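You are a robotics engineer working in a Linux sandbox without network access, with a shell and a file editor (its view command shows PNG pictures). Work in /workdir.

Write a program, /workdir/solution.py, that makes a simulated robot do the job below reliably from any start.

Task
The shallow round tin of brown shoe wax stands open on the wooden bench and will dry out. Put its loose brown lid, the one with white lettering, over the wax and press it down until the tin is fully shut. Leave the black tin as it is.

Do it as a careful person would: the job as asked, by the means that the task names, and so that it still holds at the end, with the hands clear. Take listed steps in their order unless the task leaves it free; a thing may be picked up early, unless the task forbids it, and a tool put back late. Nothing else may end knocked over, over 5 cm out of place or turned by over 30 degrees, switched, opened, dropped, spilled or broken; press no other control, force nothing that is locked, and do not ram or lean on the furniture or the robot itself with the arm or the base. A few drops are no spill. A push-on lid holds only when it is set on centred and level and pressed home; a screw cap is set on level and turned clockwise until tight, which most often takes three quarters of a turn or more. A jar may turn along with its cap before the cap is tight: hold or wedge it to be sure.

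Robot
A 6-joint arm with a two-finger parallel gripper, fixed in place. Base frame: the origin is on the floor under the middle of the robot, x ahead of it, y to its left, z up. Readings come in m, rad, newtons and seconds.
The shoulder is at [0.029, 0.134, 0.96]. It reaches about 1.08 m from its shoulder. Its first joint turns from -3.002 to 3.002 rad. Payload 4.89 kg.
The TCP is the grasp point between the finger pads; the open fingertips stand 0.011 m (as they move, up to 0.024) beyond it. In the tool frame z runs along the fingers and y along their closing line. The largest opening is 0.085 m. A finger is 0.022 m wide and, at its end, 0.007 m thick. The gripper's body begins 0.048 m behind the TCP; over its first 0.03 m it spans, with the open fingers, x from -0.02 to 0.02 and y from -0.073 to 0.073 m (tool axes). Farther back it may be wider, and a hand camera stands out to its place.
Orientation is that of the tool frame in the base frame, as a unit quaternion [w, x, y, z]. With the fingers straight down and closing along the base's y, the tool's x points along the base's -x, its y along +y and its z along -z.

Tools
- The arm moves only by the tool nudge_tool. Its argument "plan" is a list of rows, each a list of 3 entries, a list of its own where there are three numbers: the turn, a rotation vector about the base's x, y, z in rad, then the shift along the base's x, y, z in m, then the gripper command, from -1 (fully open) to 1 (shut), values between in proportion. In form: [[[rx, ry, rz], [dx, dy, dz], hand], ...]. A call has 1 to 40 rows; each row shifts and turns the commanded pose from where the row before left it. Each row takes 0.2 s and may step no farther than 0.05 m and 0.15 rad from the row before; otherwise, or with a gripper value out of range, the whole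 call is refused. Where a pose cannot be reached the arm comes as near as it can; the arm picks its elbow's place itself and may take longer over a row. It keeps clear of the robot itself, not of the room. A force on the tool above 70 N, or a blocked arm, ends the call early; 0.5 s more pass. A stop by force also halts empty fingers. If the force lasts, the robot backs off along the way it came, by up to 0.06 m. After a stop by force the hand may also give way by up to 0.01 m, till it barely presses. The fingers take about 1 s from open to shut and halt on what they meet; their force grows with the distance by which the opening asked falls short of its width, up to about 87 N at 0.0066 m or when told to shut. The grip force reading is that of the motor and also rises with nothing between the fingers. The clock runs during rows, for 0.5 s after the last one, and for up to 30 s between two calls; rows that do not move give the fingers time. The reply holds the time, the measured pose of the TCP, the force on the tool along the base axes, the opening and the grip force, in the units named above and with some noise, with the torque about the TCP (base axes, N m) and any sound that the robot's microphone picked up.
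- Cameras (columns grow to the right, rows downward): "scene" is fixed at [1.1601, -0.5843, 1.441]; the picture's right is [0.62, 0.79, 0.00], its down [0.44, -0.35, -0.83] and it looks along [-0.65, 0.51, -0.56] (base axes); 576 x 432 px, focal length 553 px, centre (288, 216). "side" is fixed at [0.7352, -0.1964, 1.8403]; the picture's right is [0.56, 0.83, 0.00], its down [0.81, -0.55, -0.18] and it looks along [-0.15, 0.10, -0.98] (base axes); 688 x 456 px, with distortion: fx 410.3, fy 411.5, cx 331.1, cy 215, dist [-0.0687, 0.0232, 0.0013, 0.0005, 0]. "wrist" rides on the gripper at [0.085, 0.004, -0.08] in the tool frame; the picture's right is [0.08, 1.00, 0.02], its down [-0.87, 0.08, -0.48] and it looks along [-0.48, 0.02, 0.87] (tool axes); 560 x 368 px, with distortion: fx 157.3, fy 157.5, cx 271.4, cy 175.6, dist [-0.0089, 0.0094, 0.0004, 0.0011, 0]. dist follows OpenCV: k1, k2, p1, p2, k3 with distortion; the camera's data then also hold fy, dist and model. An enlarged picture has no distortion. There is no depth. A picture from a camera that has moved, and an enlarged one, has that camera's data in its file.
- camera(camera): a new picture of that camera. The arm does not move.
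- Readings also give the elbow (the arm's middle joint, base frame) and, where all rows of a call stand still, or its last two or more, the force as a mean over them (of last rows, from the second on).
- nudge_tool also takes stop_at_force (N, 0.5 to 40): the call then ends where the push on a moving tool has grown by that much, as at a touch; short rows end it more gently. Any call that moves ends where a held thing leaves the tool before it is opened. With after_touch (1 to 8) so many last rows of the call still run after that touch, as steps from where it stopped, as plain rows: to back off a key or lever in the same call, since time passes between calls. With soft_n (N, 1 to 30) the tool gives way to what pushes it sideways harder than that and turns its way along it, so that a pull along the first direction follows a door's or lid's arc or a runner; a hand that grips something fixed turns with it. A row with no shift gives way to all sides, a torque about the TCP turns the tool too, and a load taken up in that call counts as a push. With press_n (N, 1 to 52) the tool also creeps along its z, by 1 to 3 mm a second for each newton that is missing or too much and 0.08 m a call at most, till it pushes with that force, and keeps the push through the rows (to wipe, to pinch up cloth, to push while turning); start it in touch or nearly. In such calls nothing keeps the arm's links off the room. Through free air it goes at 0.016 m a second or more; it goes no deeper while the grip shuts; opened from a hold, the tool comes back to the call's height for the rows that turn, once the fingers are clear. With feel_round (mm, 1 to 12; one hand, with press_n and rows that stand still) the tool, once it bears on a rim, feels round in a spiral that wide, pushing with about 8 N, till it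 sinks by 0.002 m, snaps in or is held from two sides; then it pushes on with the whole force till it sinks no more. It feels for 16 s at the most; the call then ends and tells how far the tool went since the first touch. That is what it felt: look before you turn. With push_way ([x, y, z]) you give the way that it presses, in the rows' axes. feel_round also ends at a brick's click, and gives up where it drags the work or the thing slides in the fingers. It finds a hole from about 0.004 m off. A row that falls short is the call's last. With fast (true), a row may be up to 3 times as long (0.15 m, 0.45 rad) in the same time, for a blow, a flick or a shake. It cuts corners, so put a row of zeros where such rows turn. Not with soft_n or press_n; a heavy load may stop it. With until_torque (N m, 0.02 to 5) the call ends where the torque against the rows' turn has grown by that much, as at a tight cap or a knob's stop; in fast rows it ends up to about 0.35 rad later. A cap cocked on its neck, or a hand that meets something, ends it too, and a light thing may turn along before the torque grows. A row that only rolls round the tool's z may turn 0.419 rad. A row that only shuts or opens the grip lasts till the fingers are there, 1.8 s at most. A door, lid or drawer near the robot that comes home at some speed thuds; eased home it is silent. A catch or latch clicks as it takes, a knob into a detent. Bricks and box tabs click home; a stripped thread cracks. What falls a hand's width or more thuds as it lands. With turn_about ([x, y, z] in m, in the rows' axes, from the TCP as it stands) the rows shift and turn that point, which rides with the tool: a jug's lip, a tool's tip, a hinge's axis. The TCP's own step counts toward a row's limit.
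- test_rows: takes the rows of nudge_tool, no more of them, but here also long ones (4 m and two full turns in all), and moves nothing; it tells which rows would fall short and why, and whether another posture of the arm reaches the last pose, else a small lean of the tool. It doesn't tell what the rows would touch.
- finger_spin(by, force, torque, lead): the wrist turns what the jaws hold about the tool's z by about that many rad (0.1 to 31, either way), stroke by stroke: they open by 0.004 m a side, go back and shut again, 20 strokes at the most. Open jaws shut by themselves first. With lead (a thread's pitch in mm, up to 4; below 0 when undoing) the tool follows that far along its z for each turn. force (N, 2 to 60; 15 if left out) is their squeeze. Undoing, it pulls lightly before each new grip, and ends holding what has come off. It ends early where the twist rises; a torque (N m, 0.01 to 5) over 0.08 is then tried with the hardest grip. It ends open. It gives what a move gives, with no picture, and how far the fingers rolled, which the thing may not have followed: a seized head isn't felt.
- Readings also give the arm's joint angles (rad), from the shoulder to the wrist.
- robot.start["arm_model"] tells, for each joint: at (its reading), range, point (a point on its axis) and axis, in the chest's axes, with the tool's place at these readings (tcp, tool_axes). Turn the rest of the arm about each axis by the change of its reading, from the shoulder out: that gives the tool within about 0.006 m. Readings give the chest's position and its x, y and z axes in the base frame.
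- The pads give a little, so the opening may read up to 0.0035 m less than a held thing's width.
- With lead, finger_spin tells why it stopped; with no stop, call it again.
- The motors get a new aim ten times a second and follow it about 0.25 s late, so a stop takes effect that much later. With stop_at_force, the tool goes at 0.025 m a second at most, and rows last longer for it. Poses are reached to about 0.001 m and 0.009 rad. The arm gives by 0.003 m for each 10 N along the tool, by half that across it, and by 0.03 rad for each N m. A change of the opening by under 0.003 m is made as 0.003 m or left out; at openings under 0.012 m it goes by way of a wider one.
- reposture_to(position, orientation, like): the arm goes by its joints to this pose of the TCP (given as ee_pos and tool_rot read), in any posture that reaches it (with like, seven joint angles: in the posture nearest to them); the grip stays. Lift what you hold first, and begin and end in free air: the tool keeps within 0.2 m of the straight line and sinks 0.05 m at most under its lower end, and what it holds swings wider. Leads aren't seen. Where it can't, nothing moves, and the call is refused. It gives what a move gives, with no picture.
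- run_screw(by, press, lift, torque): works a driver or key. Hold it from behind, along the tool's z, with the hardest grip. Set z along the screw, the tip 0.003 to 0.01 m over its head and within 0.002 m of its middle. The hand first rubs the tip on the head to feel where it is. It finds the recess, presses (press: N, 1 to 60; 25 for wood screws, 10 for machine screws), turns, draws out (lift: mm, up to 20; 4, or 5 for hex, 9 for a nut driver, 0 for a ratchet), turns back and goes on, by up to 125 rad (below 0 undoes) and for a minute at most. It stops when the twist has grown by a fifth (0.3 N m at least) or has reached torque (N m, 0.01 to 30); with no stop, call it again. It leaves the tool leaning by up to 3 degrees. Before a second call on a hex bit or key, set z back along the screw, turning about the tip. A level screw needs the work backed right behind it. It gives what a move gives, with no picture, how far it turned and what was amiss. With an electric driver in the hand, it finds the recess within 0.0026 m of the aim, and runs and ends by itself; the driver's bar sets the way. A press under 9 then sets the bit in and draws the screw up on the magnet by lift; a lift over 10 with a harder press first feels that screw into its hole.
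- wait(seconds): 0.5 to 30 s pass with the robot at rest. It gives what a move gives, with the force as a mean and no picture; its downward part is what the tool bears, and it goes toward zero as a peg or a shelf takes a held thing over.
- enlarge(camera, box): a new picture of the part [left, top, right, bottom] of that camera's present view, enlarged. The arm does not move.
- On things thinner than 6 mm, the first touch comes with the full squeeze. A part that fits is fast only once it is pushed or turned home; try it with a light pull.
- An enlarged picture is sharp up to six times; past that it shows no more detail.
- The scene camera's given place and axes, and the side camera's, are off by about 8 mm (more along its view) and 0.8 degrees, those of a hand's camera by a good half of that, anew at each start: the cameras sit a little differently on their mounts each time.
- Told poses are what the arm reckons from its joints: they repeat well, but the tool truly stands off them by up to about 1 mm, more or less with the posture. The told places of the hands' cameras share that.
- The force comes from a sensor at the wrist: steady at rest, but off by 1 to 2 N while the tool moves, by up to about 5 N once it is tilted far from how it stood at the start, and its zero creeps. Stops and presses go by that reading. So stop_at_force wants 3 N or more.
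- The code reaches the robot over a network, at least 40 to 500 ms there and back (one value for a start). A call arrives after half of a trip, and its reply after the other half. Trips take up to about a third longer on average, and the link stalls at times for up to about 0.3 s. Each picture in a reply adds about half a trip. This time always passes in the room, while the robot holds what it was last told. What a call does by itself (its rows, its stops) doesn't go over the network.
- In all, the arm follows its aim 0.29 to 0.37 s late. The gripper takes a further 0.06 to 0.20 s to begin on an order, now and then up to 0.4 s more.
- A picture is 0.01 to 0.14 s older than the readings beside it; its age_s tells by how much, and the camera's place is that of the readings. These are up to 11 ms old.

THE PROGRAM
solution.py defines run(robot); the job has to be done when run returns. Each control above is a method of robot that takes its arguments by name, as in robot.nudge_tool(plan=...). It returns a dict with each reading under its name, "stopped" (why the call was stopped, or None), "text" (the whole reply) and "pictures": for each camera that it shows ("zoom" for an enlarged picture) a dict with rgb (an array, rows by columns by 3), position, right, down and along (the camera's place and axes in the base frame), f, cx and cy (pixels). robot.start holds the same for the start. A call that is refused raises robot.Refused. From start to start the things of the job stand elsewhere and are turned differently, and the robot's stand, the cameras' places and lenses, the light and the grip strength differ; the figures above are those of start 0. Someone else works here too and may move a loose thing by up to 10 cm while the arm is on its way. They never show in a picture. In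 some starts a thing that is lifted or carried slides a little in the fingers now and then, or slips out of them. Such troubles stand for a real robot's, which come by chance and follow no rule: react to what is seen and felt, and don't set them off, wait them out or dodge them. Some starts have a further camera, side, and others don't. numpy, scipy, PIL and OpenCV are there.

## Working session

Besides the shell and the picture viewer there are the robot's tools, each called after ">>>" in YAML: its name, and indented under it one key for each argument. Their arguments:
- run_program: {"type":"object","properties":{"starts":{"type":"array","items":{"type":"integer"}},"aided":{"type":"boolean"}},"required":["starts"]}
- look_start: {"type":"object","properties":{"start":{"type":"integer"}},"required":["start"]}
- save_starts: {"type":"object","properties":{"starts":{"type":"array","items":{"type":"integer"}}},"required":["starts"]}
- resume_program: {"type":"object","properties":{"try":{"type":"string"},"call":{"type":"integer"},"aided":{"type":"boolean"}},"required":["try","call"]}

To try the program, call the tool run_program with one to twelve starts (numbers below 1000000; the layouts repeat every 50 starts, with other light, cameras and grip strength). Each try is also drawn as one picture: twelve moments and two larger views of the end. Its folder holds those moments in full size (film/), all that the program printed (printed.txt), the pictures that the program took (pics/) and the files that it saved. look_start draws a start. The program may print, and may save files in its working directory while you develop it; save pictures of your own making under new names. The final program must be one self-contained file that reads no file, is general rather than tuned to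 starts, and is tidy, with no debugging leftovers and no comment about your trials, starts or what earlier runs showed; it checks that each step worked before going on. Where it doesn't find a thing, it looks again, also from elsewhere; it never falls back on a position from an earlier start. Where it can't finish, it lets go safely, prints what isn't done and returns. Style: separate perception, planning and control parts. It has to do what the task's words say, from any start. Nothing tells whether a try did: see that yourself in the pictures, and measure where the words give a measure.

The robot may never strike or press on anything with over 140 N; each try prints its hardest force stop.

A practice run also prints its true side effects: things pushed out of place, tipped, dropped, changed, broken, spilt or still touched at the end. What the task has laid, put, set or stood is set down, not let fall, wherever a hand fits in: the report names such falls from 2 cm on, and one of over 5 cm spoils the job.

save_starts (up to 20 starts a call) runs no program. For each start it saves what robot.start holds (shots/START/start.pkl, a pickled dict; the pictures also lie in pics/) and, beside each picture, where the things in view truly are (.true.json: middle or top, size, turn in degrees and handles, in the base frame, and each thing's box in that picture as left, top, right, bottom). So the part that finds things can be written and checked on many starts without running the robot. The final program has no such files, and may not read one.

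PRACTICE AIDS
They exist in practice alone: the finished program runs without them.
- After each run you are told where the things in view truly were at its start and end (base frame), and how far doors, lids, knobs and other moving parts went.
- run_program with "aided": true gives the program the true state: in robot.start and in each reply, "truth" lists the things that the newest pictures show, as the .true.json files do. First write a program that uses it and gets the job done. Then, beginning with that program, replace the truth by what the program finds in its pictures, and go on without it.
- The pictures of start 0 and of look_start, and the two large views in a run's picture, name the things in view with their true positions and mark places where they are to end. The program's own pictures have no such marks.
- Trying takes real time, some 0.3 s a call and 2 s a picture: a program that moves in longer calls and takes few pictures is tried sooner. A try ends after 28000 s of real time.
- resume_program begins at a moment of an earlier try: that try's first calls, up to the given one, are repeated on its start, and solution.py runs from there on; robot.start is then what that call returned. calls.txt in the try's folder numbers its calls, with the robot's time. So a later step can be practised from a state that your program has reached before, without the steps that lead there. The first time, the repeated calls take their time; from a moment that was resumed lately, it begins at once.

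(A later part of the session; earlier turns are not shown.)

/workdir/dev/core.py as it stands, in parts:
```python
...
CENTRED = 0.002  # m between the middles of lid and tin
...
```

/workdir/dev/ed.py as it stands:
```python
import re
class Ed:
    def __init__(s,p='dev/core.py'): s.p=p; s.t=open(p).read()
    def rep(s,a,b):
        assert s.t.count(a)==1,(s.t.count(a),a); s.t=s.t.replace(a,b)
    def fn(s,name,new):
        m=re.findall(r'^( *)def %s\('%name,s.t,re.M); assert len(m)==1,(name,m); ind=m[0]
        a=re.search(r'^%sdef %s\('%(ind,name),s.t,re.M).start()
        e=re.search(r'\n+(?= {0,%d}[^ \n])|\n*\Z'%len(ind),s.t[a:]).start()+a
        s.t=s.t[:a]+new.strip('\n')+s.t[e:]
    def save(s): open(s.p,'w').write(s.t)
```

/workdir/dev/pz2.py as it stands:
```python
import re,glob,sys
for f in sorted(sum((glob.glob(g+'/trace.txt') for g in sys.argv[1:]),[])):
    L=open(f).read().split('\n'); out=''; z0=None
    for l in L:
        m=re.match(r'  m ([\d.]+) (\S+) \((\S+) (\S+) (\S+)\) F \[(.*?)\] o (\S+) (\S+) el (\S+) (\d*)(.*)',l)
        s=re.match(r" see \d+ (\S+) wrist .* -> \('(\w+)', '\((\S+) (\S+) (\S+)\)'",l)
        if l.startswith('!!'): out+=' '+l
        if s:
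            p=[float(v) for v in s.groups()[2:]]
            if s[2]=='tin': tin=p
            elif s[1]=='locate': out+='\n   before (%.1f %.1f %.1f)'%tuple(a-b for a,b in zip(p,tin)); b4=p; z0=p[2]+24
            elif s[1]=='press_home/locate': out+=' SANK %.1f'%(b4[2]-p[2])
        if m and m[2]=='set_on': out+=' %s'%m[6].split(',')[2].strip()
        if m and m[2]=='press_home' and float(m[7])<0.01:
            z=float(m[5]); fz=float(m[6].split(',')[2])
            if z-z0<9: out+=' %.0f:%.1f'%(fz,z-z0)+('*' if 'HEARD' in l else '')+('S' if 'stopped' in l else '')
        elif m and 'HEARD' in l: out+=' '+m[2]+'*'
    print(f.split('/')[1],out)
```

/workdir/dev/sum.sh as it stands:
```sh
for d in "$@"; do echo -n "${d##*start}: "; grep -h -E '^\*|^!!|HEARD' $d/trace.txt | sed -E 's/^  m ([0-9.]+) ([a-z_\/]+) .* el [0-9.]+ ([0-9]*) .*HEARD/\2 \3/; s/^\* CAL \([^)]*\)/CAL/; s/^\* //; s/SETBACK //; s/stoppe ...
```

```bash
cd /workdir && python3 dev/pz2.py 'runs/047*' | cut -c1-400; for s in 49 36 227 48; do echo == $s; grep -E "set_on|press_home|locate|TEST|truth|TRUE" runs/047_start$s/trace.txt | tail -42 | cut -c1-170; done
```

```text
047_start1  -0.2 -0.1 0.1 0.9 1.5 3.4 0.2
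   before (0.7 -1.7 9.5) -0:6.4 0:3.4 2:1.9 7:1.8 11:1.8 16:1.7 21:1.6 25:1.6 30:1.5 35:1.5 39:1.4 43:0.3* 6:0.6 SANK 1.1
047_start14  0.6 0.4 0.6 1.0 2.5 4.4 1.6
   before (1.5 -0.1 10.1) 1:6.9 1:3.9 2:2.0 6:1.9 10:1.9 14:1.8 19:1.7 23:1.6 27:1.6 31:1.5 34:0.2* 6:0.5 SANK 1.3
047_start212  -0.6 0.1 0.3 1.4 2.7 4.8 1.6
   before (1.2 -0.4 9.9) 1:7.8 1:4.6 1:1.6 4:0.1 9:0.1 14:0.0 20:-0.1 25:-0.1 31:-0.2 34:-0.5 39:-1.1* 7:-1.0 0:7.8 SANK 1.1
047_start224  0.0 0.1 0.3 0.7 2.8 4.4 1.2 0.0 -0.3 1.7 4.1 1.1
   before (1.9 -0.1 10.2) 0:7.7 0:4.6 0:1.7 2:-0.1 8:-0.2 10:-1.3* 15:-1.3 20:-1.3 25:-1.3 6:-1.2 -0:8.1 SANK 1.3
047_start227  -0.2 -0.1 0.4 0.9 2.7 4.7 0.6
   before (2.1 0.4 9.8) -0:7.9 0:4.4 0:1.8 2:0.1 9:0.0 14:-0.2 20:-0.2 26:-0.3 27:-1.4 33:-1.4 39:-1.5 44:-1.5 50:-1.5 56:-1.5 6:-1.3 -0:7.6* SANK 1.3
047_start36  -1.8 -1.8 -1.5 -1.7 0.0 2.1 -0.7
   before (2.0 -0.9 10.0) 0:8.5 0:5.6 -1:2.5 0:-0.6 5:-0.8 10:-0.8 15:-0.9 3:-2.0*S -0:6.1 SANK 1.5
047_start48  0.4 0.5 0.4 0.9 2.8 4.7 1.5
   before (1.4 -1.7 9.8) 1:7.8 1:5.1 1:1.9 1:-0.8 6:-1.0 9:-2.4 13:-2.5 18:-2.6 23:-2.7 29:-2.7 34:-2.8 39:-2.8 44:-2.9 49:-2.9 54:-3.1 60:-3.1 5:-2.3 -0:7.6* SANK 1.3
047_start49  -0.4 -1.2 -0.7 -0.6 1.1 3.0 -0.3
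   before (1.1 -0.4 9.5) -1:7.1 -1:3.3 2:2.1 6:2.0 10:2.0 14:1.9 19:1.8 23:1.8 27:1.7 31:1.7 34:1.6 39:1.4 41:1.4 45:0.9 2:0.3S SANK 1.2
== 49
  m 24.2 look/locate (800.4 -419.1 959.6) F [-0.9, 0.1, -0.5] o 0.0851 0.0 el 0.614   
 see 21 look/locate wrist (815.3 -424.0 879.8) -> ('lid', '(815.3 -424.0 879.7)', 0.0, 'tool', '(15.8 0.1 79.9)')
  m 26.7 look/locate (875.2 -484.7 956.9) F [0.1, 0.7, -0.4] o 0.0851 0.2 el 0.45   
 see 25 look/locate wrist (911.6 -496.9 884.7) -> ('tin', '(909.7 -494.1 887.2)', 0.0, 'tool', '(13.1 -2.2 77.3)')
  m 28.6 look/locate (801.5 -418.9 959.4) F [-0.6, -0.6, 0.2] o 0.0851 0.1 el 0.613   
 see 27 look/locate wrist (815.3 -424.0 879.7) -> ('lid', '(815.2 -423.9 879.7)', 0.0, 'tool', '(14.4 0.8 79.7)')
* TEST off 0.0016
  m 42.7 set_on (912.5 -496.3 919.8) F [-0.1, -0.5, -0.4] o 0.0767 33.6 el 0.443   
 see 40 set_on/held_lid wrist (911.7 -495.9 910.0) -> ('lid', '(911.2 -496.1 909.5)', 0.0, 'tool', '(-5.5 0.2 8.8)')
  m 44.4 set_on (912.3 -494.8 909.6) F [0.1, -0.1, -1.2] o 0.0767 33.0 el 0.471   
  m 45.4 set_on (912.1 -494.8 908.3) F [-0.2, 0.0, -0.7] o 0.0767 33.1 el 0.473   
  m 46.3 set_on (912.5 -494.5 907.4) F [-0.4, -0.5, -0.6] o 0.0767 33.5 el 0.475   
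  m 47.2 set_on (912.5 -494.5 907.4) F [0.1, -0.4, 1.1] o 0.0767 33.0 el 0.476   
  m 48.2 set_on (912.3 -494.5 907.4) F [0.3, -0.7, 3.0] o 0.0767 33.2 el 0.478   
  m 49.3 set_on (912.2 -494.4 907.4) F [-0.3, -0.4, -0.3] o 0.0767 33.6 el 0.478   
 see 47 set_on/held_lid wrist (910.9 -494.2 897.1) -> ('lid', '(910.9 -494.5 897.1)', 0.0, 'tool', '(-5.4 0.5 8.9)')
  m 51.2 set_on/release (912.3 -494.5 907.4) F [-0.3, -0.4, -0.7] o 0.0851 0.2 el 0.478   
  m 52.4 locate (912.2 -495.0 938.1) F [-0.3, -0.6, -1.2] o 0.0851 0.0 el 0.415   
  m 53.8 locate (874.2 -481.9 969.2) F [-0.3, -1.0, -1.6] o 0.0851 0.0 el 0.461   
 see 51 locate wrist (910.9 -494.5 897.1) -> ('lid', '(911.0 -494.6 896.9)', 0.0, 'tool', '(14.9 0.1 80.7)')
  m 56.2 press_home (874.2 -481.9 968.9) F [-0.2, -1.0, -1.9] o 0.0 30.2 el 0.459   
  m 57.8 press_home (910.3 -493.8 931.0) F [-0.1, -0.3, -0.9] o 0.0 29.7 el 0.445   
  m 59.1 press_home (910.4 -493.9 928.0) F [-0.2, -0.1, -0.9] o 0.0 29.2 el 0.45   
  m 60.5 press_home (910.3 -493.9 924.2) F [-0.1, -0.2, -0.7] o 0.0 29.6 el 0.459   
  m 61.8 press_home (910.2 -494.2 923.0) F [0.1, 0.0, 1.7] o 0.0 30.7 el 0.464   
  m 63.2 press_home (910.0 -494.2 922.9) F [0.4, -0.1, 5.7] o 0.0 31.0 el 0.469   
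  m 64.5 press_home (910.0 -494.2 922.9) F [-0.1, 0.3, 10.0] o 0.0 31.2 el 0.476   
  m 65.9 press_home (910.0 -494.4 922.8) F [-0.2, 0.5, 14.1] o 0.0 31.0 el 0.48   
  m 67.2 press_home (910.1 -494.6 922.7) F [0.1, 0.6, 18.7] o 0.0 31.0 el 0.483   
  m 68.7 press_home (909.9 -494.6 922.7) F [1.2, -1.3, 22.9] o 0.0 30.8 el 0.496   
  m 70.0 press_home (909.9 -494.7 922.6) F [-0.2, 0.7, 27.0] o 0.0 30.8 el 0.494   
  m 71.4 press_home (910.0 -494.6 922.6) F [-1.2, -1.0, 31.0] o 0.0 31.0 el 0.501   
  m 72.7 press_home (910.0 -494.5 922.5) F [0.4, -0.2, 34.2] o 0.0 30.7 el 0.51   
  m 74.0 press_home (909.9 -494.4 922.3) F [0.3, -0.1, 38.6] o 0.0 31.0 el 0.515   
  m 75.6 press_home (909.9 -494.4 922.3) F [0.4, -0.3, 41.4] o 0.0 30.7 el 0.518   
  m 77.0 press_home (909.7 -494.4 921.8) F [-0.1, -0.1, 45.3] o 0.0 30.6 el 0.524   
  m 78.1 press_home (910.7 -494.7 921.2) F [-1.3, 0.1, 2.2] o 0.0 30.5 el 0.515  stopped in row 3: the force on the tool passed its limit at  
  m 79.7 press_home (910.7 -496.1 952.4) F [0.2, -0.3, -1.7] o 0.0 29.6 el 0.449   HEARD snap
  m 80.8 press_home (910.0 -494.3 941.0) F [-0.2, 0.0, -0.6] o 0.0 30.0 el 0.445   
  m 83.2 press_home (909.9 -494.4 941.0) F [-0.5, -0.1, -0.8] o 0.0851 0.0 el 0.445   
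  m 84.5 press_home/locate (874.7 -482.6 968.7) F [0.9, -0.1, -1.1] o 0.0851 0.1 el 0.429   
 see 73 press_home/locate wrist (911.0 -494.6 896.9) -> ('lid', '(913.1 -496.5 895.7)', 0.0, 'tool', '(17.0 1.0 81.9)')
== 36
  m 23.6 look/locate (766.7 -613.0 966.3) F [-0.7, -0.3, -1.1] o 0.0852 0.0 el 0.447   
 see 20 look/locate wrist (797.3 -630.3 892.9) -> ('lid', '(797.4 -630.5 892.4)', 0.0, 'tool', '(15.0 0.3 80.5)')
  m 27.0 look/locate (761.3 -481.9 983.0) F [-0.1, 0.0, -0.4] o 0.0852 0.2 el 0.545   
 see 25 look/locate wrist (775.0 -488.1 902.5) -> ('tin', '(780.6 -495.1 899.7)', 0.0, 'tool', '(23.3 4.7 83.2)')
  m 29.2 look/locate (766.8 -614.2 966.4) F [-0.8, -0.2, -0.6] o 0.0852 0.0 el 0.445   
 see 27 look/locate wrist (797.4 -630.4 892.3) -> ('lid', '(797.4 -630.8 892.7)', 0.0, 'tool', '(14.4 -0.4 80.2)')
* TEST off 0.0016
  m 44.9 set_on (783.1 -495.5 931.7) F [0.3, -0.3, -1.8] o 0.0768 72.5 el 0.96   
 see 40 set_on/held_lid wrist (781.5 -495.5 921.3) -> ('lid', '(781.6 -495.9 921.1)', 0.0, 'tool', '(-5.0 0.4 9.5)')
  m 46.5 set_on (784.3 -495.4 922.7) F [-0.6, -0.2, -1.8] o 0.0768 72.3 el 0.976   
  m 47.4 set_on (784.1 -495.3 921.6) F [-0.9, -0.5, -1.5] o 0.0768 72.9 el 0.976   
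  m 48.4 set_on (784.4 -495.3 920.6) F [-1.0, 0.4, -1.7] o 0.0768 72.4 el 0.977   
  m 49.3 set_on (784.4 -495.3 920.3) F [-0.7, -0.2, 0.0] o 0.0768 72.8 el 0.979   
  m 50.3 set_on (784.3 -495.3 920.2) F [-0.8, 0.2, 2.1] o 0.0768 73.2 el 0.983   
  m 51.4 set_on (784.2 -495.4 920.4) F [-1.0, 0.0, -0.7] o 0.0768 72.6 el 0.979   
 see 47 set_on/held_lid wrist (782.8 -495.7 909.7) -> ('lid', '(782.5 -495.4 909.9)', 0.0, 'tool', '(-5.2 0.0 9.3)')
  m 53.4 set_on/release (784.2 -495.4 920.4) F [-0.9, 0.0, -1.7] o 0.0852 0.1 el 0.979   
  m 54.6 locate (783.8 -495.4 950.9) F [-0.3, -0.4, -2.6] o 0.0852 0.1 el 0.937   
  m 57.1 locate (769.0 -490.0 989.7) F [-0.2, 0.2, -0.7] o 0.0852 0.0 el 0.429   
 see 51 locate wrist (782.5 -495.4 909.9) -> ('lid', '(782.6 -495.6 909.9)', 0.0, 'tool', '(14.4 -0.0 79.9)')
  m 59.9 press_home (769.0 -490.1 989.6) F [-0.2, 0.2, -0.8] o 0.0 61.2 el 0.429   
  m 61.5 press_home (782.6 -495.5 942.4) F [-0.4, 0.3, 0.1] o 0.0 60.4 el 0.426   
  m 62.8 press_home (782.6 -495.3 939.5) F [-0.9, -0.4, 0.0] o 0.0 61.3 el 0.436   
  m 64.2 press_home (782.6 -495.4 936.4) F [-0.4, 0.1, -0.6] o 0.0 60.9 el 0.445   
  m 65.5 press_home (782.6 -495.2 933.3) F [-0.9, 0.4, 0.4] o 0.0 61.2 el 0.456   
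  m 66.9 press_home (782.6 -495.3 933.1) F [-0.8, 0.5, 5.2] o 0.0 68.3 el 0.463   
  m 68.2 press_home (782.5 -495.3 933.1) F [0.8, 1.1, 10.2] o 0.0 67.6 el 0.469   
  m 69.6 press_home (782.5 -495.6 933.0) F [-1.4, 1.1, 15.4] o 0.0 67.9 el 0.468   
  m 70.9 press_home (782.5 -495.6 931.9) F [-1.1, 0.1, 2.8] o 0.0 60.6 el 0.471  stopped in row 3: the force on the tool passed its limit at  HEARD snap
  m 72.5 press_home (782.5 -495.5 940.0) F [-0.9, 0.1, -0.4] o 0.0 60.8 el 0.449   
  m 73.6 press_home (782.2 -495.4 951.7) F [-0.4, 0.0, -0.8] o 0.0 60.8 el 0.387   
  m 76.0 press_home (782.2 -495.4 951.7) F [-0.5, -0.2, -0.8] o 0.0852 0.0 el 0.387   
  m 77.3 press_home/locate (769.8 -490.3 990.5) F [-0.1, 0.3, -1.0] o 0.0852 0.0 el 0.41   
 see 65 press_home/locate wrist (782.6 -495.6 909.9) -> ('lid', '(782.6 -496.3 908.4)', 0.0, 'tool', '(13.9 1.0 82.1)')
== 227
  m 23.2 look/locate (819.8 -201.4 966.7) F [-0.1, 0.0, -0.5] o 0.0853 0.0 el 0.993   
 see 21 look/locate wrist (835.2 -202.2 887.0) -> ('lid', '(835.3 -202.1 886.4)', 0.0, 'tool', '(15.3 -0.0 80.4)')
* TEST off 0.0016
  m 40.2 set_on (788.2 -41.1 923.2) F [-0.1, -0.4, -0.2] o 0.0769 58.1 el 1.299   
 see 37 set_on/held_lid wrist (788.3 -40.8 915.5) -> ('lid', '(787.9 -41.0 915.9)', 0.0, 'tool', '(-0.2 -0.1 7.3)')
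  m 42.0 set_on (787.7 -40.5 912.9) F [-0.2, -0.2, -0.1] o 0.0769 57.4 el 1.321   
  m 42.9 set_on (787.6 -40.4 911.8) F [0.0, -0.1, 0.4] o 0.0769 57.5 el 1.323   
  m 43.8 set_on (787.6 -40.4 911.3) F [0.0, 0.1, 0.9] o 0.0769 57.8 el 1.323   
  m 44.8 set_on (787.8 -40.4 911.3) F [-0.1, 0.0, 2.7] o 0.0769 58.4 el 1.323   
  m 45.7 set_on (787.9 -40.5 911.3) F [-0.3, 0.0, 4.7] o 0.0769 57.4 el 1.323   
  m 46.9 set_on (787.9 -40.5 911.4) F [-0.1, 0.1, 0.6] o 0.0769 58.1 el 1.323   
 see 44 set_on/held_lid wrist (787.7 -40.4 904.1) -> ('lid', '(787.9 -40.0 903.7)', 0.0, 'tool', '(0.1 -0.5 7.7)')
  m 48.7 set_on/release (787.9 -40.5 911.4) F [-0.3, 0.0, 0.2] o 0.0853 0.0 el 1.323   
  m 49.8 locate (787.4 -40.7 944.6) F [0.0, 0.0, -0.5] o 0.0853 0.1 el 1.278   
  m 51.1 locate (772.8 -42.2 983.9) F [0.0, 0.0, -0.4] o 0.0853 0.1 el 1.274   
 see 48 locate wrist (787.9 -40.0 903.7) -> ('lid', '(788.1 -40.3 903.7)', 0.0, 'tool', '(15.3 0.4 80.2)')
  m 53.7 press_home (772.9 -42.3 983.8) F [-0.2, -0.1, -0.2] o 0.0 44.0 el 1.274   
  m 55.3 press_home (788.1 -40.4 935.6) F [-0.2, 0.2, -0.1] o 0.0 43.7 el 1.286   
  m 56.7 press_home (787.8 -40.3 932.1) F [-0.4, 0.1, 0.1] o 0.0 43.7 el 1.292   
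  m 58.0 press_home (788.0 -40.4 929.5) F [0.0, 0.1, 0.2] o 0.0 43.5 el 1.295   
  m 59.3 press_home (787.9 -40.4 927.8) F [-0.2, -0.2, 2.5] o 0.0 48.8 el 1.299   
  m 60.7 press_home (788.1 -40.4 927.7) F [-0.9, 0.5, 8.9] o 0.0 48.8 el 1.299   
  m 62.0 press_home (788.6 -40.7 927.5) F [-1.9, 0.5, 14.0] o 0.0 48.5 el 1.297   
  m 63.4 press_home (788.9 -40.6 927.5) F [0.3, -0.2, 19.7] o 0.0 49.2 el 1.3   
  m 64.8 press_home (788.9 -40.6 927.4) F [-0.7, -0.2, 25.6] o 0.0 48.4 el 1.3   
  m 66.1 press_home (788.5 -40.2 926.3) F [-1.6, 0.8, 27.0] o 0.0 49.0 el 1.302   
  m 67.5 press_home (788.5 -40.3 926.3) F [-1.2, 0.5, 33.2] o 0.0 49.0 el 1.304   
  m 68.8 press_home (788.7 -40.3 926.2) F [-1.8, 0.9, 38.7] o 0.0 48.9 el 1.304   
  m 70.2 press_home (788.7 -40.3 926.2) F [1.4, -0.2, 44.4] o 0.0 49.1 el 1.307   
  m 71.5 press_home (788.6 -40.3 926.2) F [0.2, 0.3, 49.8] o 0.0 49.3 el 1.307   
  m 72.8 press_home (788.6 -40.4 926.2) F [-0.6, 0.4, 55.7] o 0.0 48.6 el 1.309   
  m 74.4 press_home (788.8 -40.6 926.4) F [2.0, 0.9, 6.5] o 0.0 48.0 el 1.299   
  m 75.6 press_home (788.7 -40.7 935.3) F [-0.1, 0.1, -0.3] o 0.0 43.8 el 1.285   HEARD snap
  m 76.7 press_home (787.0 -40.2 946.0) F [0.0, 0.0, -0.3] o 0.0 43.7 el 1.276   
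  m 78.9 press_home (787.1 -40.2 945.9) F [0.2, -0.7, -0.2] o 0.0853 0.0 el 1.276   
  m 80.2 press_home/locate (773.8 -42.2 984.5) F [0.3, -0.1, -0.7] o 0.0853 0.0 el 1.264   
 see 69 press_home/locate wrist (788.1 -40.3 903.7) -> ('lid', '(789.5 -40.4 902.4)', 0.0, 'tool', '(16.1 0.4 82.0)')
== 48
 see 19 look/locate wrist (710.2 -648.9 880.4) -> ('lid', '(710.1 -648.6 880.8)', 0.0, 'tool', '(15.1 -0.3 78.9)')
  m 29.2 look/locate (696.2 -513.0 970.1) F [0.0, 0.0, 0.1] o 0.0853 0.1 el 0.812   
 see 24 look/locate wrist (709.5 -519.6 889.8) -> ('tin', '(707.7 -513.7 887.9)', 0.0, 'tool', '(10.9 -4.7 82.2)')
  m 31.5 look/locate (691.7 -636.5 958.3) F [-0.1, -0.5, 0.1] o 0.0853 0.1 el 0.403   
 see 26 look/locate wrist (710.2 -648.7 880.6) -> ('lid', '(710.2 -648.8 880.8)', 0.0, 'tool', '(15.4 0.3 79.2)')
* TEST off 0.0016
  m 48.1 set_on (706.3 -514.6 918.2) F [0.2, -0.7, 0.4] o 0.0764 48.7 el 1.007   
 see 39 set_on/held_lid wrist (708.8 -514.4 910.2) -> ('lid', '(708.6 -514.4 910.1)', 0.0, 'tool', '(1.2 -0.3 8.4)')
  m 50.0 set_on (707.5 -515.2 907.7) F [-0.4, -0.2, 0.5] o 0.0764 49.2 el 1.021   
  m 51.0 set_on (707.3 -515.0 906.8) F [-0.1, -0.2, 0.4] o 0.0764 49.1 el 1.023   
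  m 52.1 set_on (707.4 -514.9 906.1) F [0.0, -0.5, 0.9] o 0.0764 49.1 el 1.023   
  m 53.0 set_on (707.4 -514.9 906.0) F [0.1, -0.3, 2.8] o 0.0764 49.5 el 1.023   
  m 54.1 set_on (707.4 -514.9 906.0) F [-0.2, 0.3, 4.7] o 0.0764 49.6 el 1.025   
  m 55.3 set_on (707.3 -514.9 906.0) F [-0.2, -0.1, 1.5] o 0.0764 48.4 el 1.023   
 see 46 set_on/held_lid wrist (709.6 -514.7 897.9) -> ('lid', '(709.7 -515.1 897.7)', 0.0, 'tool', '(1.3 0.0 8.6)')
  m 57.4 set_on/release (707.3 -514.9 906.1) F [-0.1, -0.4, 0.5] o 0.0848 0.0 el 1.023   
  m 58.6 locate (707.6 -515.2 938.1) F [-0.3, -0.6, -0.3] o 0.0848 0.0 el 0.972   
  m 60.8 locate (695.9 -507.7 977.7) F [0.0, 0.2, -0.1] o 0.0848 0.1 el 0.829   
 see 50 locate wrist (709.7 -515.1 897.7) -> ('lid', '(709.5 -515.2 897.8)', 0.0, 'tool', '(15.3 0.3 79.9)')
  m 63.7 press_home (695.8 -507.7 977.6) F [-0.1, 0.2, -0.3] o 0.0 40.2 el 0.829   
  m 65.3 press_home (709.4 -515.0 929.6) F [-0.2, -0.1, 0.6] o 0.0 39.9 el 0.833   
  m 66.7 press_home (709.0 -515.2 926.9) F [0.1, 0.1, 0.6] o 0.0 40.4 el 0.838   
  m 68.1 press_home (709.3 -515.3 923.7) F [0.3, -0.2, 0.8] o 0.0 40.2 el 0.843   
  m 69.5 press_home (709.1 -515.2 921.0) F [0.0, -0.5, 0.7] o 0.0 40.6 el 0.846   
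  m 70.9 press_home (709.1 -515.3 920.8) F [-0.3, -0.2, 6.1] o 0.0 39.9 el 0.846   
  m 72.3 press_home (710.1 -515.7 919.4) F [-1.1, 0.5, 8.8] o 0.0 39.8 el 0.843   
  m 73.7 press_home (709.9 -515.3 919.3) F [0.8, -1.2, 12.8] o 0.0 39.5 el 0.85   
  m 75.1 press_home (710.0 -515.5 919.2) F [-0.8, 1.0, 18.4] o 0.0 39.7 el 0.846   
  m 76.5 press_home (709.8 -515.4 919.1) F [0.8, -0.6, 23.2] o 0.0 40.1 el 0.853   
  m 77.9 press_home (709.6 -515.3 919.1) F [0.5, -0.2, 28.9] o 0.0 40.2 el 0.855   
  m 79.3 press_home (709.7 -515.3 919.0) F [0.5, -0.1, 34.0] o 0.0 40.6 el 0.855   
  m 80.7 press_home (709.8 -515.4 919.0) F [0.4, 0.3, 39.1] o 0.0 39.9 el 0.855   
  m 82.2 press_home (709.8 -515.6 918.9) F [-0.8, 1.0, 44.5] o 0.0 39.8 el 0.857   
  m 83.6 press_home (709.9 -515.9 918.9) F [-1.0, 1.6, 49.1] o 0.0 40.7 el 0.855   
  m 85.0 press_home (710.0 -515.9 918.7) F [0.8, -0.8, 54.5] o 0.0 40.3 el 0.86   
  m 86.4 press_home (709.7 -515.9 918.7) F [0.5, 0.2, 59.7] o 0.0 40.0 el 0.864   
  m 88.0 press_home (709.7 -515.7 919.5) F [-0.3, -1.2, 4.7] o 0.0 40.0 el 0.846   
  m 89.2 press_home (709.7 -515.1 929.4) F [0.1, -0.3, -0.4] o 0.0 40.5 el 0.831   HEARD snap
  m 90.4 press_home (709.6 -515.0 940.1) F [-0.1, -0.2, 0.0] o 0.0 40.0 el 0.805   
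  m 92.8 press_home (709.6 -515.0 940.2) F [0.1, -0.1, 0.2] o 0.0853 0.0 el 0.805   
  m 94.2 press_home/locate (695.8 -508.5 978.2) F [0.0, 0.0, 0.0] o 0.0853 0.0 el 0.813   
 see 73 press_home/locate wrist (709.5 -515.2 897.8) -> ('lid', '(710.0 -515.1 896.5)', 0.0, 'tool', '(15.8 -1.0 81.6)')
```

```bash
cd /workdir && cat dev/wrap.py
```

```text
# ======== development wrapper ========
import pickle as _pk, sys as _sys, traceback as _tb
_run = run
_out = []
def _p(*a): _out.append(' '.join(str(x) for x in a))
def _mm(v): return '(' + ' '.join('%.1f' % (1000 * x) for x in v) + ')'
def _who():
    f = _sys._getframe(2); n = []
    while f:
        if isinstance(f.f_locals.get('self'), Job): n.append(f.f_code.co_name)
        f = f.f_back
    return '/'.join(x for x in n[::-1] if x not in ('run', 'advance', 'go_over') and x[0] != '_')
class _Rob:
    def __init__(s, r): s.r = r; s.start = r.start; s.Refused = r.Refused; s.log = [('start', {}, r.start)]
    def __getattr__(s, n):
        def call(**k):
            try: r = getattr(s.r, n)(**k)
            except s.Refused as e: _p('!! REFUSED', n, e); raise
            s.log.append((n, k, r))
            if 'ee_pos' in r:
                _p('  m', r['time_s'], _who(), _mm(r['ee_pos']), 'F', r['ft_force'], 'o', r['opening'], r['grip_force'], 'el', r['joint angles'][3], k.get('press_n', ''), (r['stopped'] or '')[:60], 'HEARD ' + str(r['heard']) if 'heard' in r else '')
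            elif 'heard' in r['text']: _p('HEARD in', n, r['text'])
            return r
        return call
_ex = Eyes.examine
def _examine(self, place, camera='wrist'):
    d = _ex(self, place, camera)
    _p(' see', len(self.robot.log) - 1, _who(), camera, _mm(place), '->', d and (d.kind, _mm(d.centre), round(d.tilt, 3), 'tool', _mm(self.arm.rotation.inv().apply(d.centre - self.arm.position))))
    return d
Eyes.examine = _examine
_td = trace_disc; _traces = []
def trace_disc(picture, guess):
    o = _td(picture, guess); _traces.append((picture, guess, o and o.kind, _who())); return o
_fc = fit_camera_error
def fit_camera_error(o):
    r = _fc(o); _p('* CAL', _mm(r[0]), 'r %.2f misfit %.2f' % (r[1] * 1000, r[2])); return r
_gr = Planner.grasp
def _grasp(self, lid, *a):
    g = _gr(self, lid, *a); _p('* GRASP lean %.1f spin %.2f' % (np.degrees(np.linalg.norm(g.lean)), g.heading - course(self.base, lid.centre) - 0.2)); return g
Planner.grasp = _grasp
_si = Setback.__init__
def _sinit(self, *a): _si(self, *a); _p('!! SETBACK', _who(), str(a[0])[:90])
Setback.__init__ = _sinit
def _hook(rob): pass
def run(robot):
    rob = _Rob(robot); _hook(rob)
    try: _run(rob)
    except Exception: _p('!! CRASH', _tb.format_exc()); print('CRASH'); raise
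    finally:
        open('trace.txt', 'w').write('\n'.join(_out) + '\n'); _pk.dump((rob.log, _traces), open('log.pkl', 'wb'))
```

```bash
cd /workdir && cat dev/core.py dev/wrap.py > solution.py
```

```text
(no output)
```

>>> run_program:
  starts: [49,36,227,14,1,212,224,48,205,15,99,22]
  aided: true

```text
start 49: the program ran to its end; ended at 105 s after 90 calls; force stops 0; side effects: none; picture: runs/048_start49/film.png
truly, at the start (base frame, m): shoe wax tin middle [0.91, -0.494, 0.879], turned 41.0 degrees
truly, at the end (base frame, m): shoe wax tin middle [0.902, -0.577, 0.879], turned 41.0 degrees; wax tin lid middle [0.902, -0.577, 0.891], turned -87.0 degrees; flannel middle [1.119, -0.638, 0.874], its own corners [[1.024, -0.53, 0.874], [1.011, -0.727, 0.874], [1.209, -0.741, 0.875], [1.222, -0.545, 0.874]], 100% lying open; scrubbing brush middle [1.043, -0.868, 0.891], turned -109.0 degrees; checked napkin middle [1.151, -0.304, 0.871], its own corners [[1.011, -0.186, 0.871], [1.033, -0.445, 0.871], [1.292, -0.423, 0.871], [1.27, -0.164, 0.871]], 100% lying open
The brown tin is shut.

start 36: the program ran to its end; ended at 85 s after 70 calls; force stops 0; side effects: none; picture: runs/048_start36/film.png
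truly, at the start (base frame, m): shoe wax tin middle [0.781, -0.495, 0.891], turned 26.0 degrees
truly, at the end (base frame, m): shoe wax tin middle [0.78, -0.495, 0.891], turned 25.0 degrees; wax tin lid middle [0.78, -0.495, 0.903], turned -74.0 degrees; wax tin lid middle [0.869, -0.306, 0.903], turned -95.0 degrees; shoe wax tin middle [0.869, -0.306, 0.891], turned -95.0 degrees; checked napkin middle [1.146, -0.461, 0.883], its own corners [[1.021, -0.327, 0.883], [1.012, -0.586, 0.883], [1.272, -0.595, 0.883], [1.281, -0.335, 0.883]], 100% lying open; flannel middle [1.076, -0.788, 0.886], its own corners [[0.993, -0.67, 0.886], [0.957, -0.864, 0.886], [1.152, -0.901, 0.887], [1.188, -0.708, 0.886]], 100% lying open
The brown tin is shut.

start 227: the program ran to its end; ended at 76 s after 66 calls; force stops 0; side effects: none; picture: runs/048_start227/film.png
truly, at the start (base frame, m): shoe wax tin middle [0.787, -0.041, 0.886], turned -108.0 degrees; wax tin lid middle [0.835, -0.202, 0.882], turned -77.0 degrees; wax tin lid middle [0.855, 0.128, 0.898], turned -84.0 degrees; shoe wax tin middle [0.855, 0.128, 0.886], turned -84.0 degrees
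truly, at the end (base frame, m): shoe wax tin middle [0.786, -0.041, 0.886], turned -109.0 degrees; wax tin lid middle [0.786, -0.041, 0.898], turned -58.0 degrees; wax tin lid middle [0.855, 0.128, 0.898], turned -84.0 degrees; shoe wax tin middle [0.855, 0.128, 0.886], turned -84.0 degrees; tea towel middle [1.113, 0.162, 0.879], its own corners [[0.969, 0.338, 0.884], [1.007, -0.013, 0.882], [1.237, -0.007, 0.882], [1.2, 0.346, 0.879]], 100% lying open
The brown tin is shut.

start 14: the program ran to its end; ended at 108 s after 68 calls; force stops 0; side effects: none; picture: runs/048_start14/film.png
truly, at the start (base frame, m): shoe wax tin middle [0.95, -0.358, 0.892], turned -165.0 degrees
truly, at the end (base frame, m): shoe wax tin middle [0.95, -0.358, 0.892], turned -165.0 degrees; wax tin lid middle [0.95, -0.358, 0.904], turned -77.0 degrees; checked napkin middle [1.167, -0.384, 0.885], its own corners [[1.037, -0.254, 0.885], [1.038, -0.514, 0.885], [1.298, -0.514, 0.885], [1.297, -0.254, 0.885]], 100% lying open; wax tin lid middle [0.895, -0.03, 0.904], turned -93.0 degrees; shoe wax tin middle [0.895, -0.03, 0.892], turned -93.0 degrees; flannel middle [1.108, -0.714, 0.887], its own corners [[1.022, -0.599, 0.887], [0.993, -0.793, 0.887], [1.189, -0.824, 0.888], [1.218, -0.629, 0.887]], 100% lying open; tea towel middle [1.156, -0.016, 0.885], its own corners [[1.04, 0.179, 0.89], [1.025, -0.174, 0.888], [1.253, -0.202, 0.888], [1.27, 0.152, 0.885]], 100% lying open
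The brown tin is shut.

start 1: the program ran to its end; ended at 94 s after 83 calls; force stops 0; side effects: none; picture: runs/048_start1/film.png
truly, at the start (base frame, m): shoe wax tin middle [0.79, -0.389, 0.887], turned -44.0 degrees
truly, at the end (base frame, m): shoe wax tin middle [0.79, -0.388, 0.887], turned -44.0 degrees; wax tin lid middle [0.79, -0.388, 0.899], turned -66.0 degrees; wax tin lid middle [0.854, -0.264, 0.899], turned -92.0 degrees; shoe wax tin middle [0.854, -0.264, 0.887], turned -92.0 degrees; checked napkin middle [1.142, -0.35, 0.879], its own corners [[1.009, -0.223, 0.879], [1.015, -0.483, 0.879], [1.275, -0.477, 0.879], [1.269, -0.217, 0.879]], 100% lying open; flannel middle [1.089, -0.681, 0.882], its own corners [[1.001, -0.568, 0.882], [0.976, -0.763, 0.882], [1.172, -0.79, 0.883], [1.197, -0.594, 0.882]], 100% lying open
The brown tin is shut.

start 212: the program ran to its end; ended at 78 s after 65 calls; force stops 0; side effects: none; picture: runs/048_start212/film.png
truly, at the start (base frame, m): shoe wax tin middle [0.804, -0.24, 0.888], turned -5.0 degrees
truly, at the end (base frame, m): shoe wax tin middle [0.804, -0.24, 0.888], turned -5.0 degrees; wax tin lid middle [0.804, -0.24, 0.9], turned -54.0 degrees; wax tin lid middle [0.9, -0.045, 0.9], turned -95.0 degrees; shoe wax tin middle [0.9, -0.045, 0.888], turned -95.0 degrees; checked napkin middle [1.16, -0.4, 0.88], its own corners [[1.034, -0.265, 0.88], [1.025, -0.525, 0.88], [1.285, -0.534, 0.88], [1.294, -0.275, 0.88]], 100% lying open; tea towel middle [1.162, -0.032, 0.881], its own corners [[1.054, 0.168, 0.886], [1.025, -0.185, 0.884], [1.252, -0.222, 0.884], [1.282, 0.132, 0.881]], 100% lying open
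The brown tin is shut.

start 224: the program ran to its end; ended at 68 s after 64 calls; force stops 0; side effects: none; picture: runs/048_start224/film.png
truly, at the start (base frame, m): shoe wax tin middle [0.86, -0.244, 0.894], turned 66.0 degrees
truly, at the end (base frame, m): shoe wax tin middle [0.86, -0.245, 0.894], turned 66.0 degrees; wax tin lid middle [0.86, -0.245, 0.906], turned -90.0 degrees; wax tin lid middle [0.836, -0.036, 0.906], turned -91.0 degrees; shoe wax tin middle [0.836, -0.036, 0.894], turned -91.0 degrees; checked napkin middle [1.123, -0.372, 0.886], its own corners [[0.988, -0.247, 0.886], [0.999, -0.507, 0.886], [1.259, -0.496, 0.886], [1.247, -0.236, 0.886]], 100% lying open; tea towel middle [1.096, -0.005, 0.887], its own corners [[0.973, 0.186, 0.891], [0.972, -0.168, 0.889], [1.201, -0.187, 0.889], [1.203, 0.168, 0.886]], 100% lying open
The brown tin is shut.

start 48: the program ran to its end; ended at 83 s after 65 calls; force stops 0; side effects: none; picture: runs/048_start48/film.png
truly, at the start (base frame, m): shoe wax tin middle [0.708, -0.514, 0.88], turned -60.0 degrees
truly, at the end (base frame, m): shoe wax tin middle [0.707, -0.513, 0.88], turned -60.0 degrees; wax tin lid middle [0.707, -0.513, 0.892], turned -64.0 degrees; wax tin lid middle [0.801, -0.338, 0.892], turned -96.0 degrees; shoe wax tin middle [0.801, -0.338, 0.88], turned -96.0 degrees
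The brown tin is shut.

start 205: the program ran to its end; ended at 87 s after 62 calls; force stops 0; side effects: none; picture: runs/048_start205/film.png
truly, at the start (base frame, m): shoe wax tin middle [0.839, -0.271, 0.886], turned 9.0 degrees; wax tin lid middle [0.8, -0.452, 0.882], turned -94.0 degrees; wax tin lid middle [0.839, -0.132, 0.898], turned -86.0 degrees; shoe wax tin middle [0.839, -0.132, 0.886], turned -86.0 degrees
truly, at the end (base frame, m): shoe wax tin middle [0.839, -0.271, 0.886], turned 9.0 degrees; wax tin lid middle [0.839, -0.271, 0.898], turned -82.0 degrees; wax tin lid middle [0.839, -0.132, 0.898], turned -86.0 degrees; shoe wax tin middle [0.839, -0.132, 0.886], turned -86.0 degrees; checked napkin middle [1.138, -0.259, 0.878], its own corners [[0.993, -0.145, 0.878], [1.024, -0.403, 0.878], [1.282, -0.373, 0.878], [1.252, -0.115, 0.878]], 100% lying open; flannel middle [1.117, -0.593, 0.881], its own corners [[1.018, -0.489, 0.881], [1.011, -0.686, 0.881], [1.209, -0.694, 0.882], [1.216, -0.497, 0.88]], 100% lying open
The brown tin is shut.

start 15: the program ran to its end; ended at 82 s after 65 calls; force stops 0; side effects: none; picture: runs/048_start15/film.png
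truly, at the start (base frame, m): shoe wax tin middle [1.0, -0.187, 0.893], turned 69.0 degrees
truly, at the end (base frame, m): shoe wax tin middle [1.001, -0.187, 0.893], turned 69.0 degrees; wax tin lid middle [1.001, -0.187, 0.905], turned -90.0 degrees; wax tin lid middle [0.957, -0.01, 0.905], turned -84.0 degrees; shoe wax tin middle [0.957, -0.01, 0.893], turned -84.0 degrees; checked napkin middle [1.231, -0.251, 0.885], its own corners [[1.081, -0.144, 0.885], [1.124, -0.401, 0.885], [1.38, -0.358, 0.885], [1.338, -0.102, 0.885]], 100% lying open; tea towel middle [1.16, 0.11, 0.886], its own corners [[1.014, 0.284, 0.891], [1.057, -0.067, 0.889], [1.286, -0.058, 0.889], [1.245, 0.294, 0.886]], 100% lying open
The brown tin is shut.

start 99: the program ran to its end; ended at 85 s after 64 calls; force stops 0; side effects: none; picture: runs/048_start99/film.png
truly, at the start (base frame, m): shoe wax tin middle [0.91, -0.494, 0.879], turned 41.0 degrees
truly, at the end (base frame, m): shoe wax tin middle [0.911, -0.494, 0.879], turned 41.0 degrees; wax tin lid middle [0.911, -0.494, 0.891], turned -91.0 degrees; flannel middle [1.119, -0.638, 0.874], its own corners [[1.024, -0.53, 0.874], [1.011, -0.727, 0.874], [1.209, -0.741, 0.875], [1.222, -0.545, 0.874]], 100% lying open; checked napkin middle [1.151, -0.304, 0.871], its own corners [[1.011, -0.186, 0.871], [1.033, -0.445, 0.871], [1.292, -0.423, 0.871], [1.27, -0.164, 0.871]], 100% lying open; wax tin lid middle [0.854, -0.094, 0.891], turned -88.0 degrees; shoe wax tin middle [0.854, -0.094, 0.879], turned -88.0 degrees; dosing cup middle [1.292, -0.526, 0.902], turned -111.0 degrees; scrubbing brush middle [1.043, -0.868, 0.891], turned -109.0 degrees
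The brown tin is shut.

start 22: the program ran to its end; ended at 72 s after 68 calls; force stops 0; side effects: none; picture: runs/048_start22/film.png
truly, at the start (base frame, m): shoe wax tin middle [0.751, 0.439, 0.888], turned 44.0 degrees; wax tin lid middle [0.446, 0.614, 0.9], turned -46.0 degrees; shoe wax tin middle [0.446, 0.614, 0.888], turned -46.0 degrees; wax tin lid middle [0.654, 0.336, 0.884], turned -45.0 degrees
truly, at the end (base frame, m): shoe wax tin middle [0.752, 0.439, 0.888], turned 44.0 degrees; wax tin lid middle [0.752, 0.439, 0.9], turned -42.0 degrees; flannel middle [0.918, 0.485, 0.883], its own corners [[0.775, 0.5, 0.883], [0.898, 0.346, 0.883], [1.054, 0.469, 0.884], [0.93, 0.623, 0.883]], 100% lying open; checked napkin middle [0.716, 0.752, 0.88], its own corners [[0.532, 0.745, 0.88], [0.724, 0.569, 0.881], [0.9, 0.76, 0.88], [0.709, 0.936, 0.88]], 100% lying open; wax tin lid middle [0.446, 0.614, 0.9], turned -46.0 degrees; shoe wax tin middle [0.446, 0.614, 0.888], turned -46.0 degrees; sponge middle [1.081, 0.55, 0.896]; scrubbing brush middle [1.052, 0.237, 0.9], turned -58.0 degrees; soap cube middle [1.142, 0.292, 0.913], turned 35.0 degrees
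The brown tin is shut.
```

```bash
cd /workdir && python3 dev/pz2.py 'runs/048*' | cut -c1-300; bash dev/sum.sh runs/048* | cut -c1-400
```

```text
048_start1  -0.8 -0.1 -0.1 1.6 3.4 1.3 0.2 0.2 -0.4 1.5 3.7 0.4
   before (0.3 -0.3 9.9) -0:8.2 -0:5.5 0:2.2 2:0.2 7:0.1 13:0.1 18:0.0 23:0.0 28:-0.1 33:-0.2 38:-0.2 43:-0.6 46:-1.4* 6:-1.2 -1:8.3 SANK 1.3
048_start14  0.1 0.5 0.6 0.6 1.8 3.3 4.8 3.1
   before (0.0 0.3 10.1) 1:7.1 1:3.9 2:1.7 6:1.6 10:1.6 14:1.5 18:1.4 22:1.4 28:1.3 32:1.1 35:0.2* 6:0.5 SANK 1.4
048_start15  0.0 0.7 1.1 0.7 2.5 3.7 5.2 3.4
   before (-0.1 -0.4 9.9) 0:7.8 1:4.5 1:2.0 7:1.8 10:1.7 13:0.6* 17:0.6 21:0.5 6:0.7 SANK 1.3
048_start205  0.0 0.4 0.3 0.8 2.5 4.4 1.1
   before (-0.3 -0.2 10.0) 0:8.4 0:5.1 0:1.9 2:-0.3 6:-0.5 11:-0.6 15:-1.7* 20:-1.7 25:-1.7 6:-1.6 0:7.9 SANK 1.3
048_start212  -0.5 0.6 0.4 0.4 1.6 4.5 0.8
   before (0.4 -0.3 9.9) 0:8.1 1:4.7 0:1.8 5:0.5 10:0.4 14:0.4 19:0.3 25:0.3 30:0.2 34:-0.8* 3:-0.7 SANK 1.1
048_start22  -0.1 -0.2 0.2 0.1 0.9 2.4 4.2 2.8
   before (1.2 0.4 9.1) 0:8.2 0:4.9 0:2.0 3:0.3 8:0.2 12:0.2 18:0.1 23:-0.1 26:-1.0* 6:-0.9 -0:7.7 SANK 1.3
048_start224  -0.4 0.1 0.1 0.3 2.4 2.7 5.0 3.4
   before (-0.5 -0.9 10.2) 0:7.7 1:4.6 0:1.7 2:-0.4 7:-0.5 11:-1.6* 15:-1.6 21:-1.6 5:-1.5 -0:8.1 SANK 1.2
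048_start227  -0.3 -0.1 0.0 -0.2 1.8 4.0 0.7
   before (-0.1 0.0 10.1) 0:8.9 0:5.3 0:2.0 2:-0.2 7:-0.3 12:-0.3 18:-0.4 24:-0.5 29:-0.5 35:-0.7 39:-1.9* 5:-1.7 -0:8.7 SANK 1.3
048_start36  -1.4 -1.6 -1.6 -1.4 0.5 3.0 -0.8
   before (0.2 -0.5 9.8) -0:7.6 0:4.3 -0:2.4 1:-0.8 6:-0.9 11:-1.0 16:-1.1 21:-1.1 26:-1.2 31:-1.3 36:-1.3 39:-2.3* 3:-2.1 -1:7.8 SANK 1.1
048_start48  0.3 0.4 0.3 1.1 2.5 4.7 1.7
   before (-1.0 -0.4 9.7) 0:7.4 1:5.0 0:1.6 2:-0.6 6:-0.7 12:-1.0 16:-1.9* 21:-2.0 5:-1.9 -0:7.7 SANK 0.9
048_start49  !! SETBACK carry_to_tin the tin is out of reach with this grasp -1.4 -1.7 -1.4 -1.3 -0.4 1.4 -0.9
   before (0.2 0.5 9.9) -1:5.8 -1:3.1 2:1.0 5:0.9 9:0.8 14:0.8 18:0.7 21:0.6 24:0.5 29:0.5 33:0.7 36:0.6 40:0.5 43:-0.5* 0:0.0 SANK 1.5
048_start99  -0.1 0.1 -0.1 0.2 0.5 1.6 4.2 0.8
   before (0.0 0.3 8.9) 0:7.3 -0:4.3 2:2.4 6:2.3 10:2.2 14:2.1 17:1.1* 21:1.0 5:1.2 SANK 1.1
1: CAL r 34.96 misfit 0.15;GRASP lean 15.0;press_home  snap;
14: CAL r 34.85 misfit 0.11;GRASP lean 20.0;press_home  snap;
15: CAL r 34.93 misfit 0.12;GRASP lean 20.0;press_home  snap;
205: CAL r 35.00 misfit 0.13;GRASP lean 0.0;press_home  snap;
212: CAL r 34.98 misfit 0.12;GRASP lean 0.0;press_home  snap;
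22: CAL r 34.89 misfit 0.16;GRASP lean 0.0 spin -0.00;press_home  snap;
224: CAL r 34.84 misfit 0.11;GRASP lean 0.0;press_home  snap;
227: CAL r 34.88 misfit 0.10;GRASP lean 0.0;press_home  snap;
36: CAL r 34.93 misfit 0.12;GRASP lean 20.0;press_home  snap;
48: CAL r 34.94 misfit 0.09;GRASP lean 7.5 spin -0.00;press_home  snap;
49: CAL r 34.92 misfit 0.09;GRASP lean 25.0;!! carry_to_tin the tin is out of reach with this grasp;GRASP lean 35.0;press_home  snap;
99: CAL r 34.86 misfit 0.13;GRASP lean 25.0;press_home  snap;
```

```bash
cd /workdir && python3 - <<'E'
import sys; sys.path.insert(0,'dev')
from ed import Ed
e=Ed()
e.rep('CENTRED = 0.002  #','CENTRED = 0.0015  #')
e.rep('for allowed in (0.001, 0.0012, 0.0015):','for allowed in (0.001, 0.0012, CENTRED):')
e.save()
E
cp dev/core.py solution.py; cp dev/core.py dev/final_v8.py; awk 'length>120' solution.py; python3 -m pyflakes solution.py 2>&1 | head; python3 -c "import ast;ast.parse(open('solution.py').read())"; grep -nE "open\(|print|truth|pickle" solution.py
```

```text
python3.13: No module named pyflakes
943:    print(f"Not done: the brown tin is not shut, as {problem}." if problem else "The brown tin is shut.")
```

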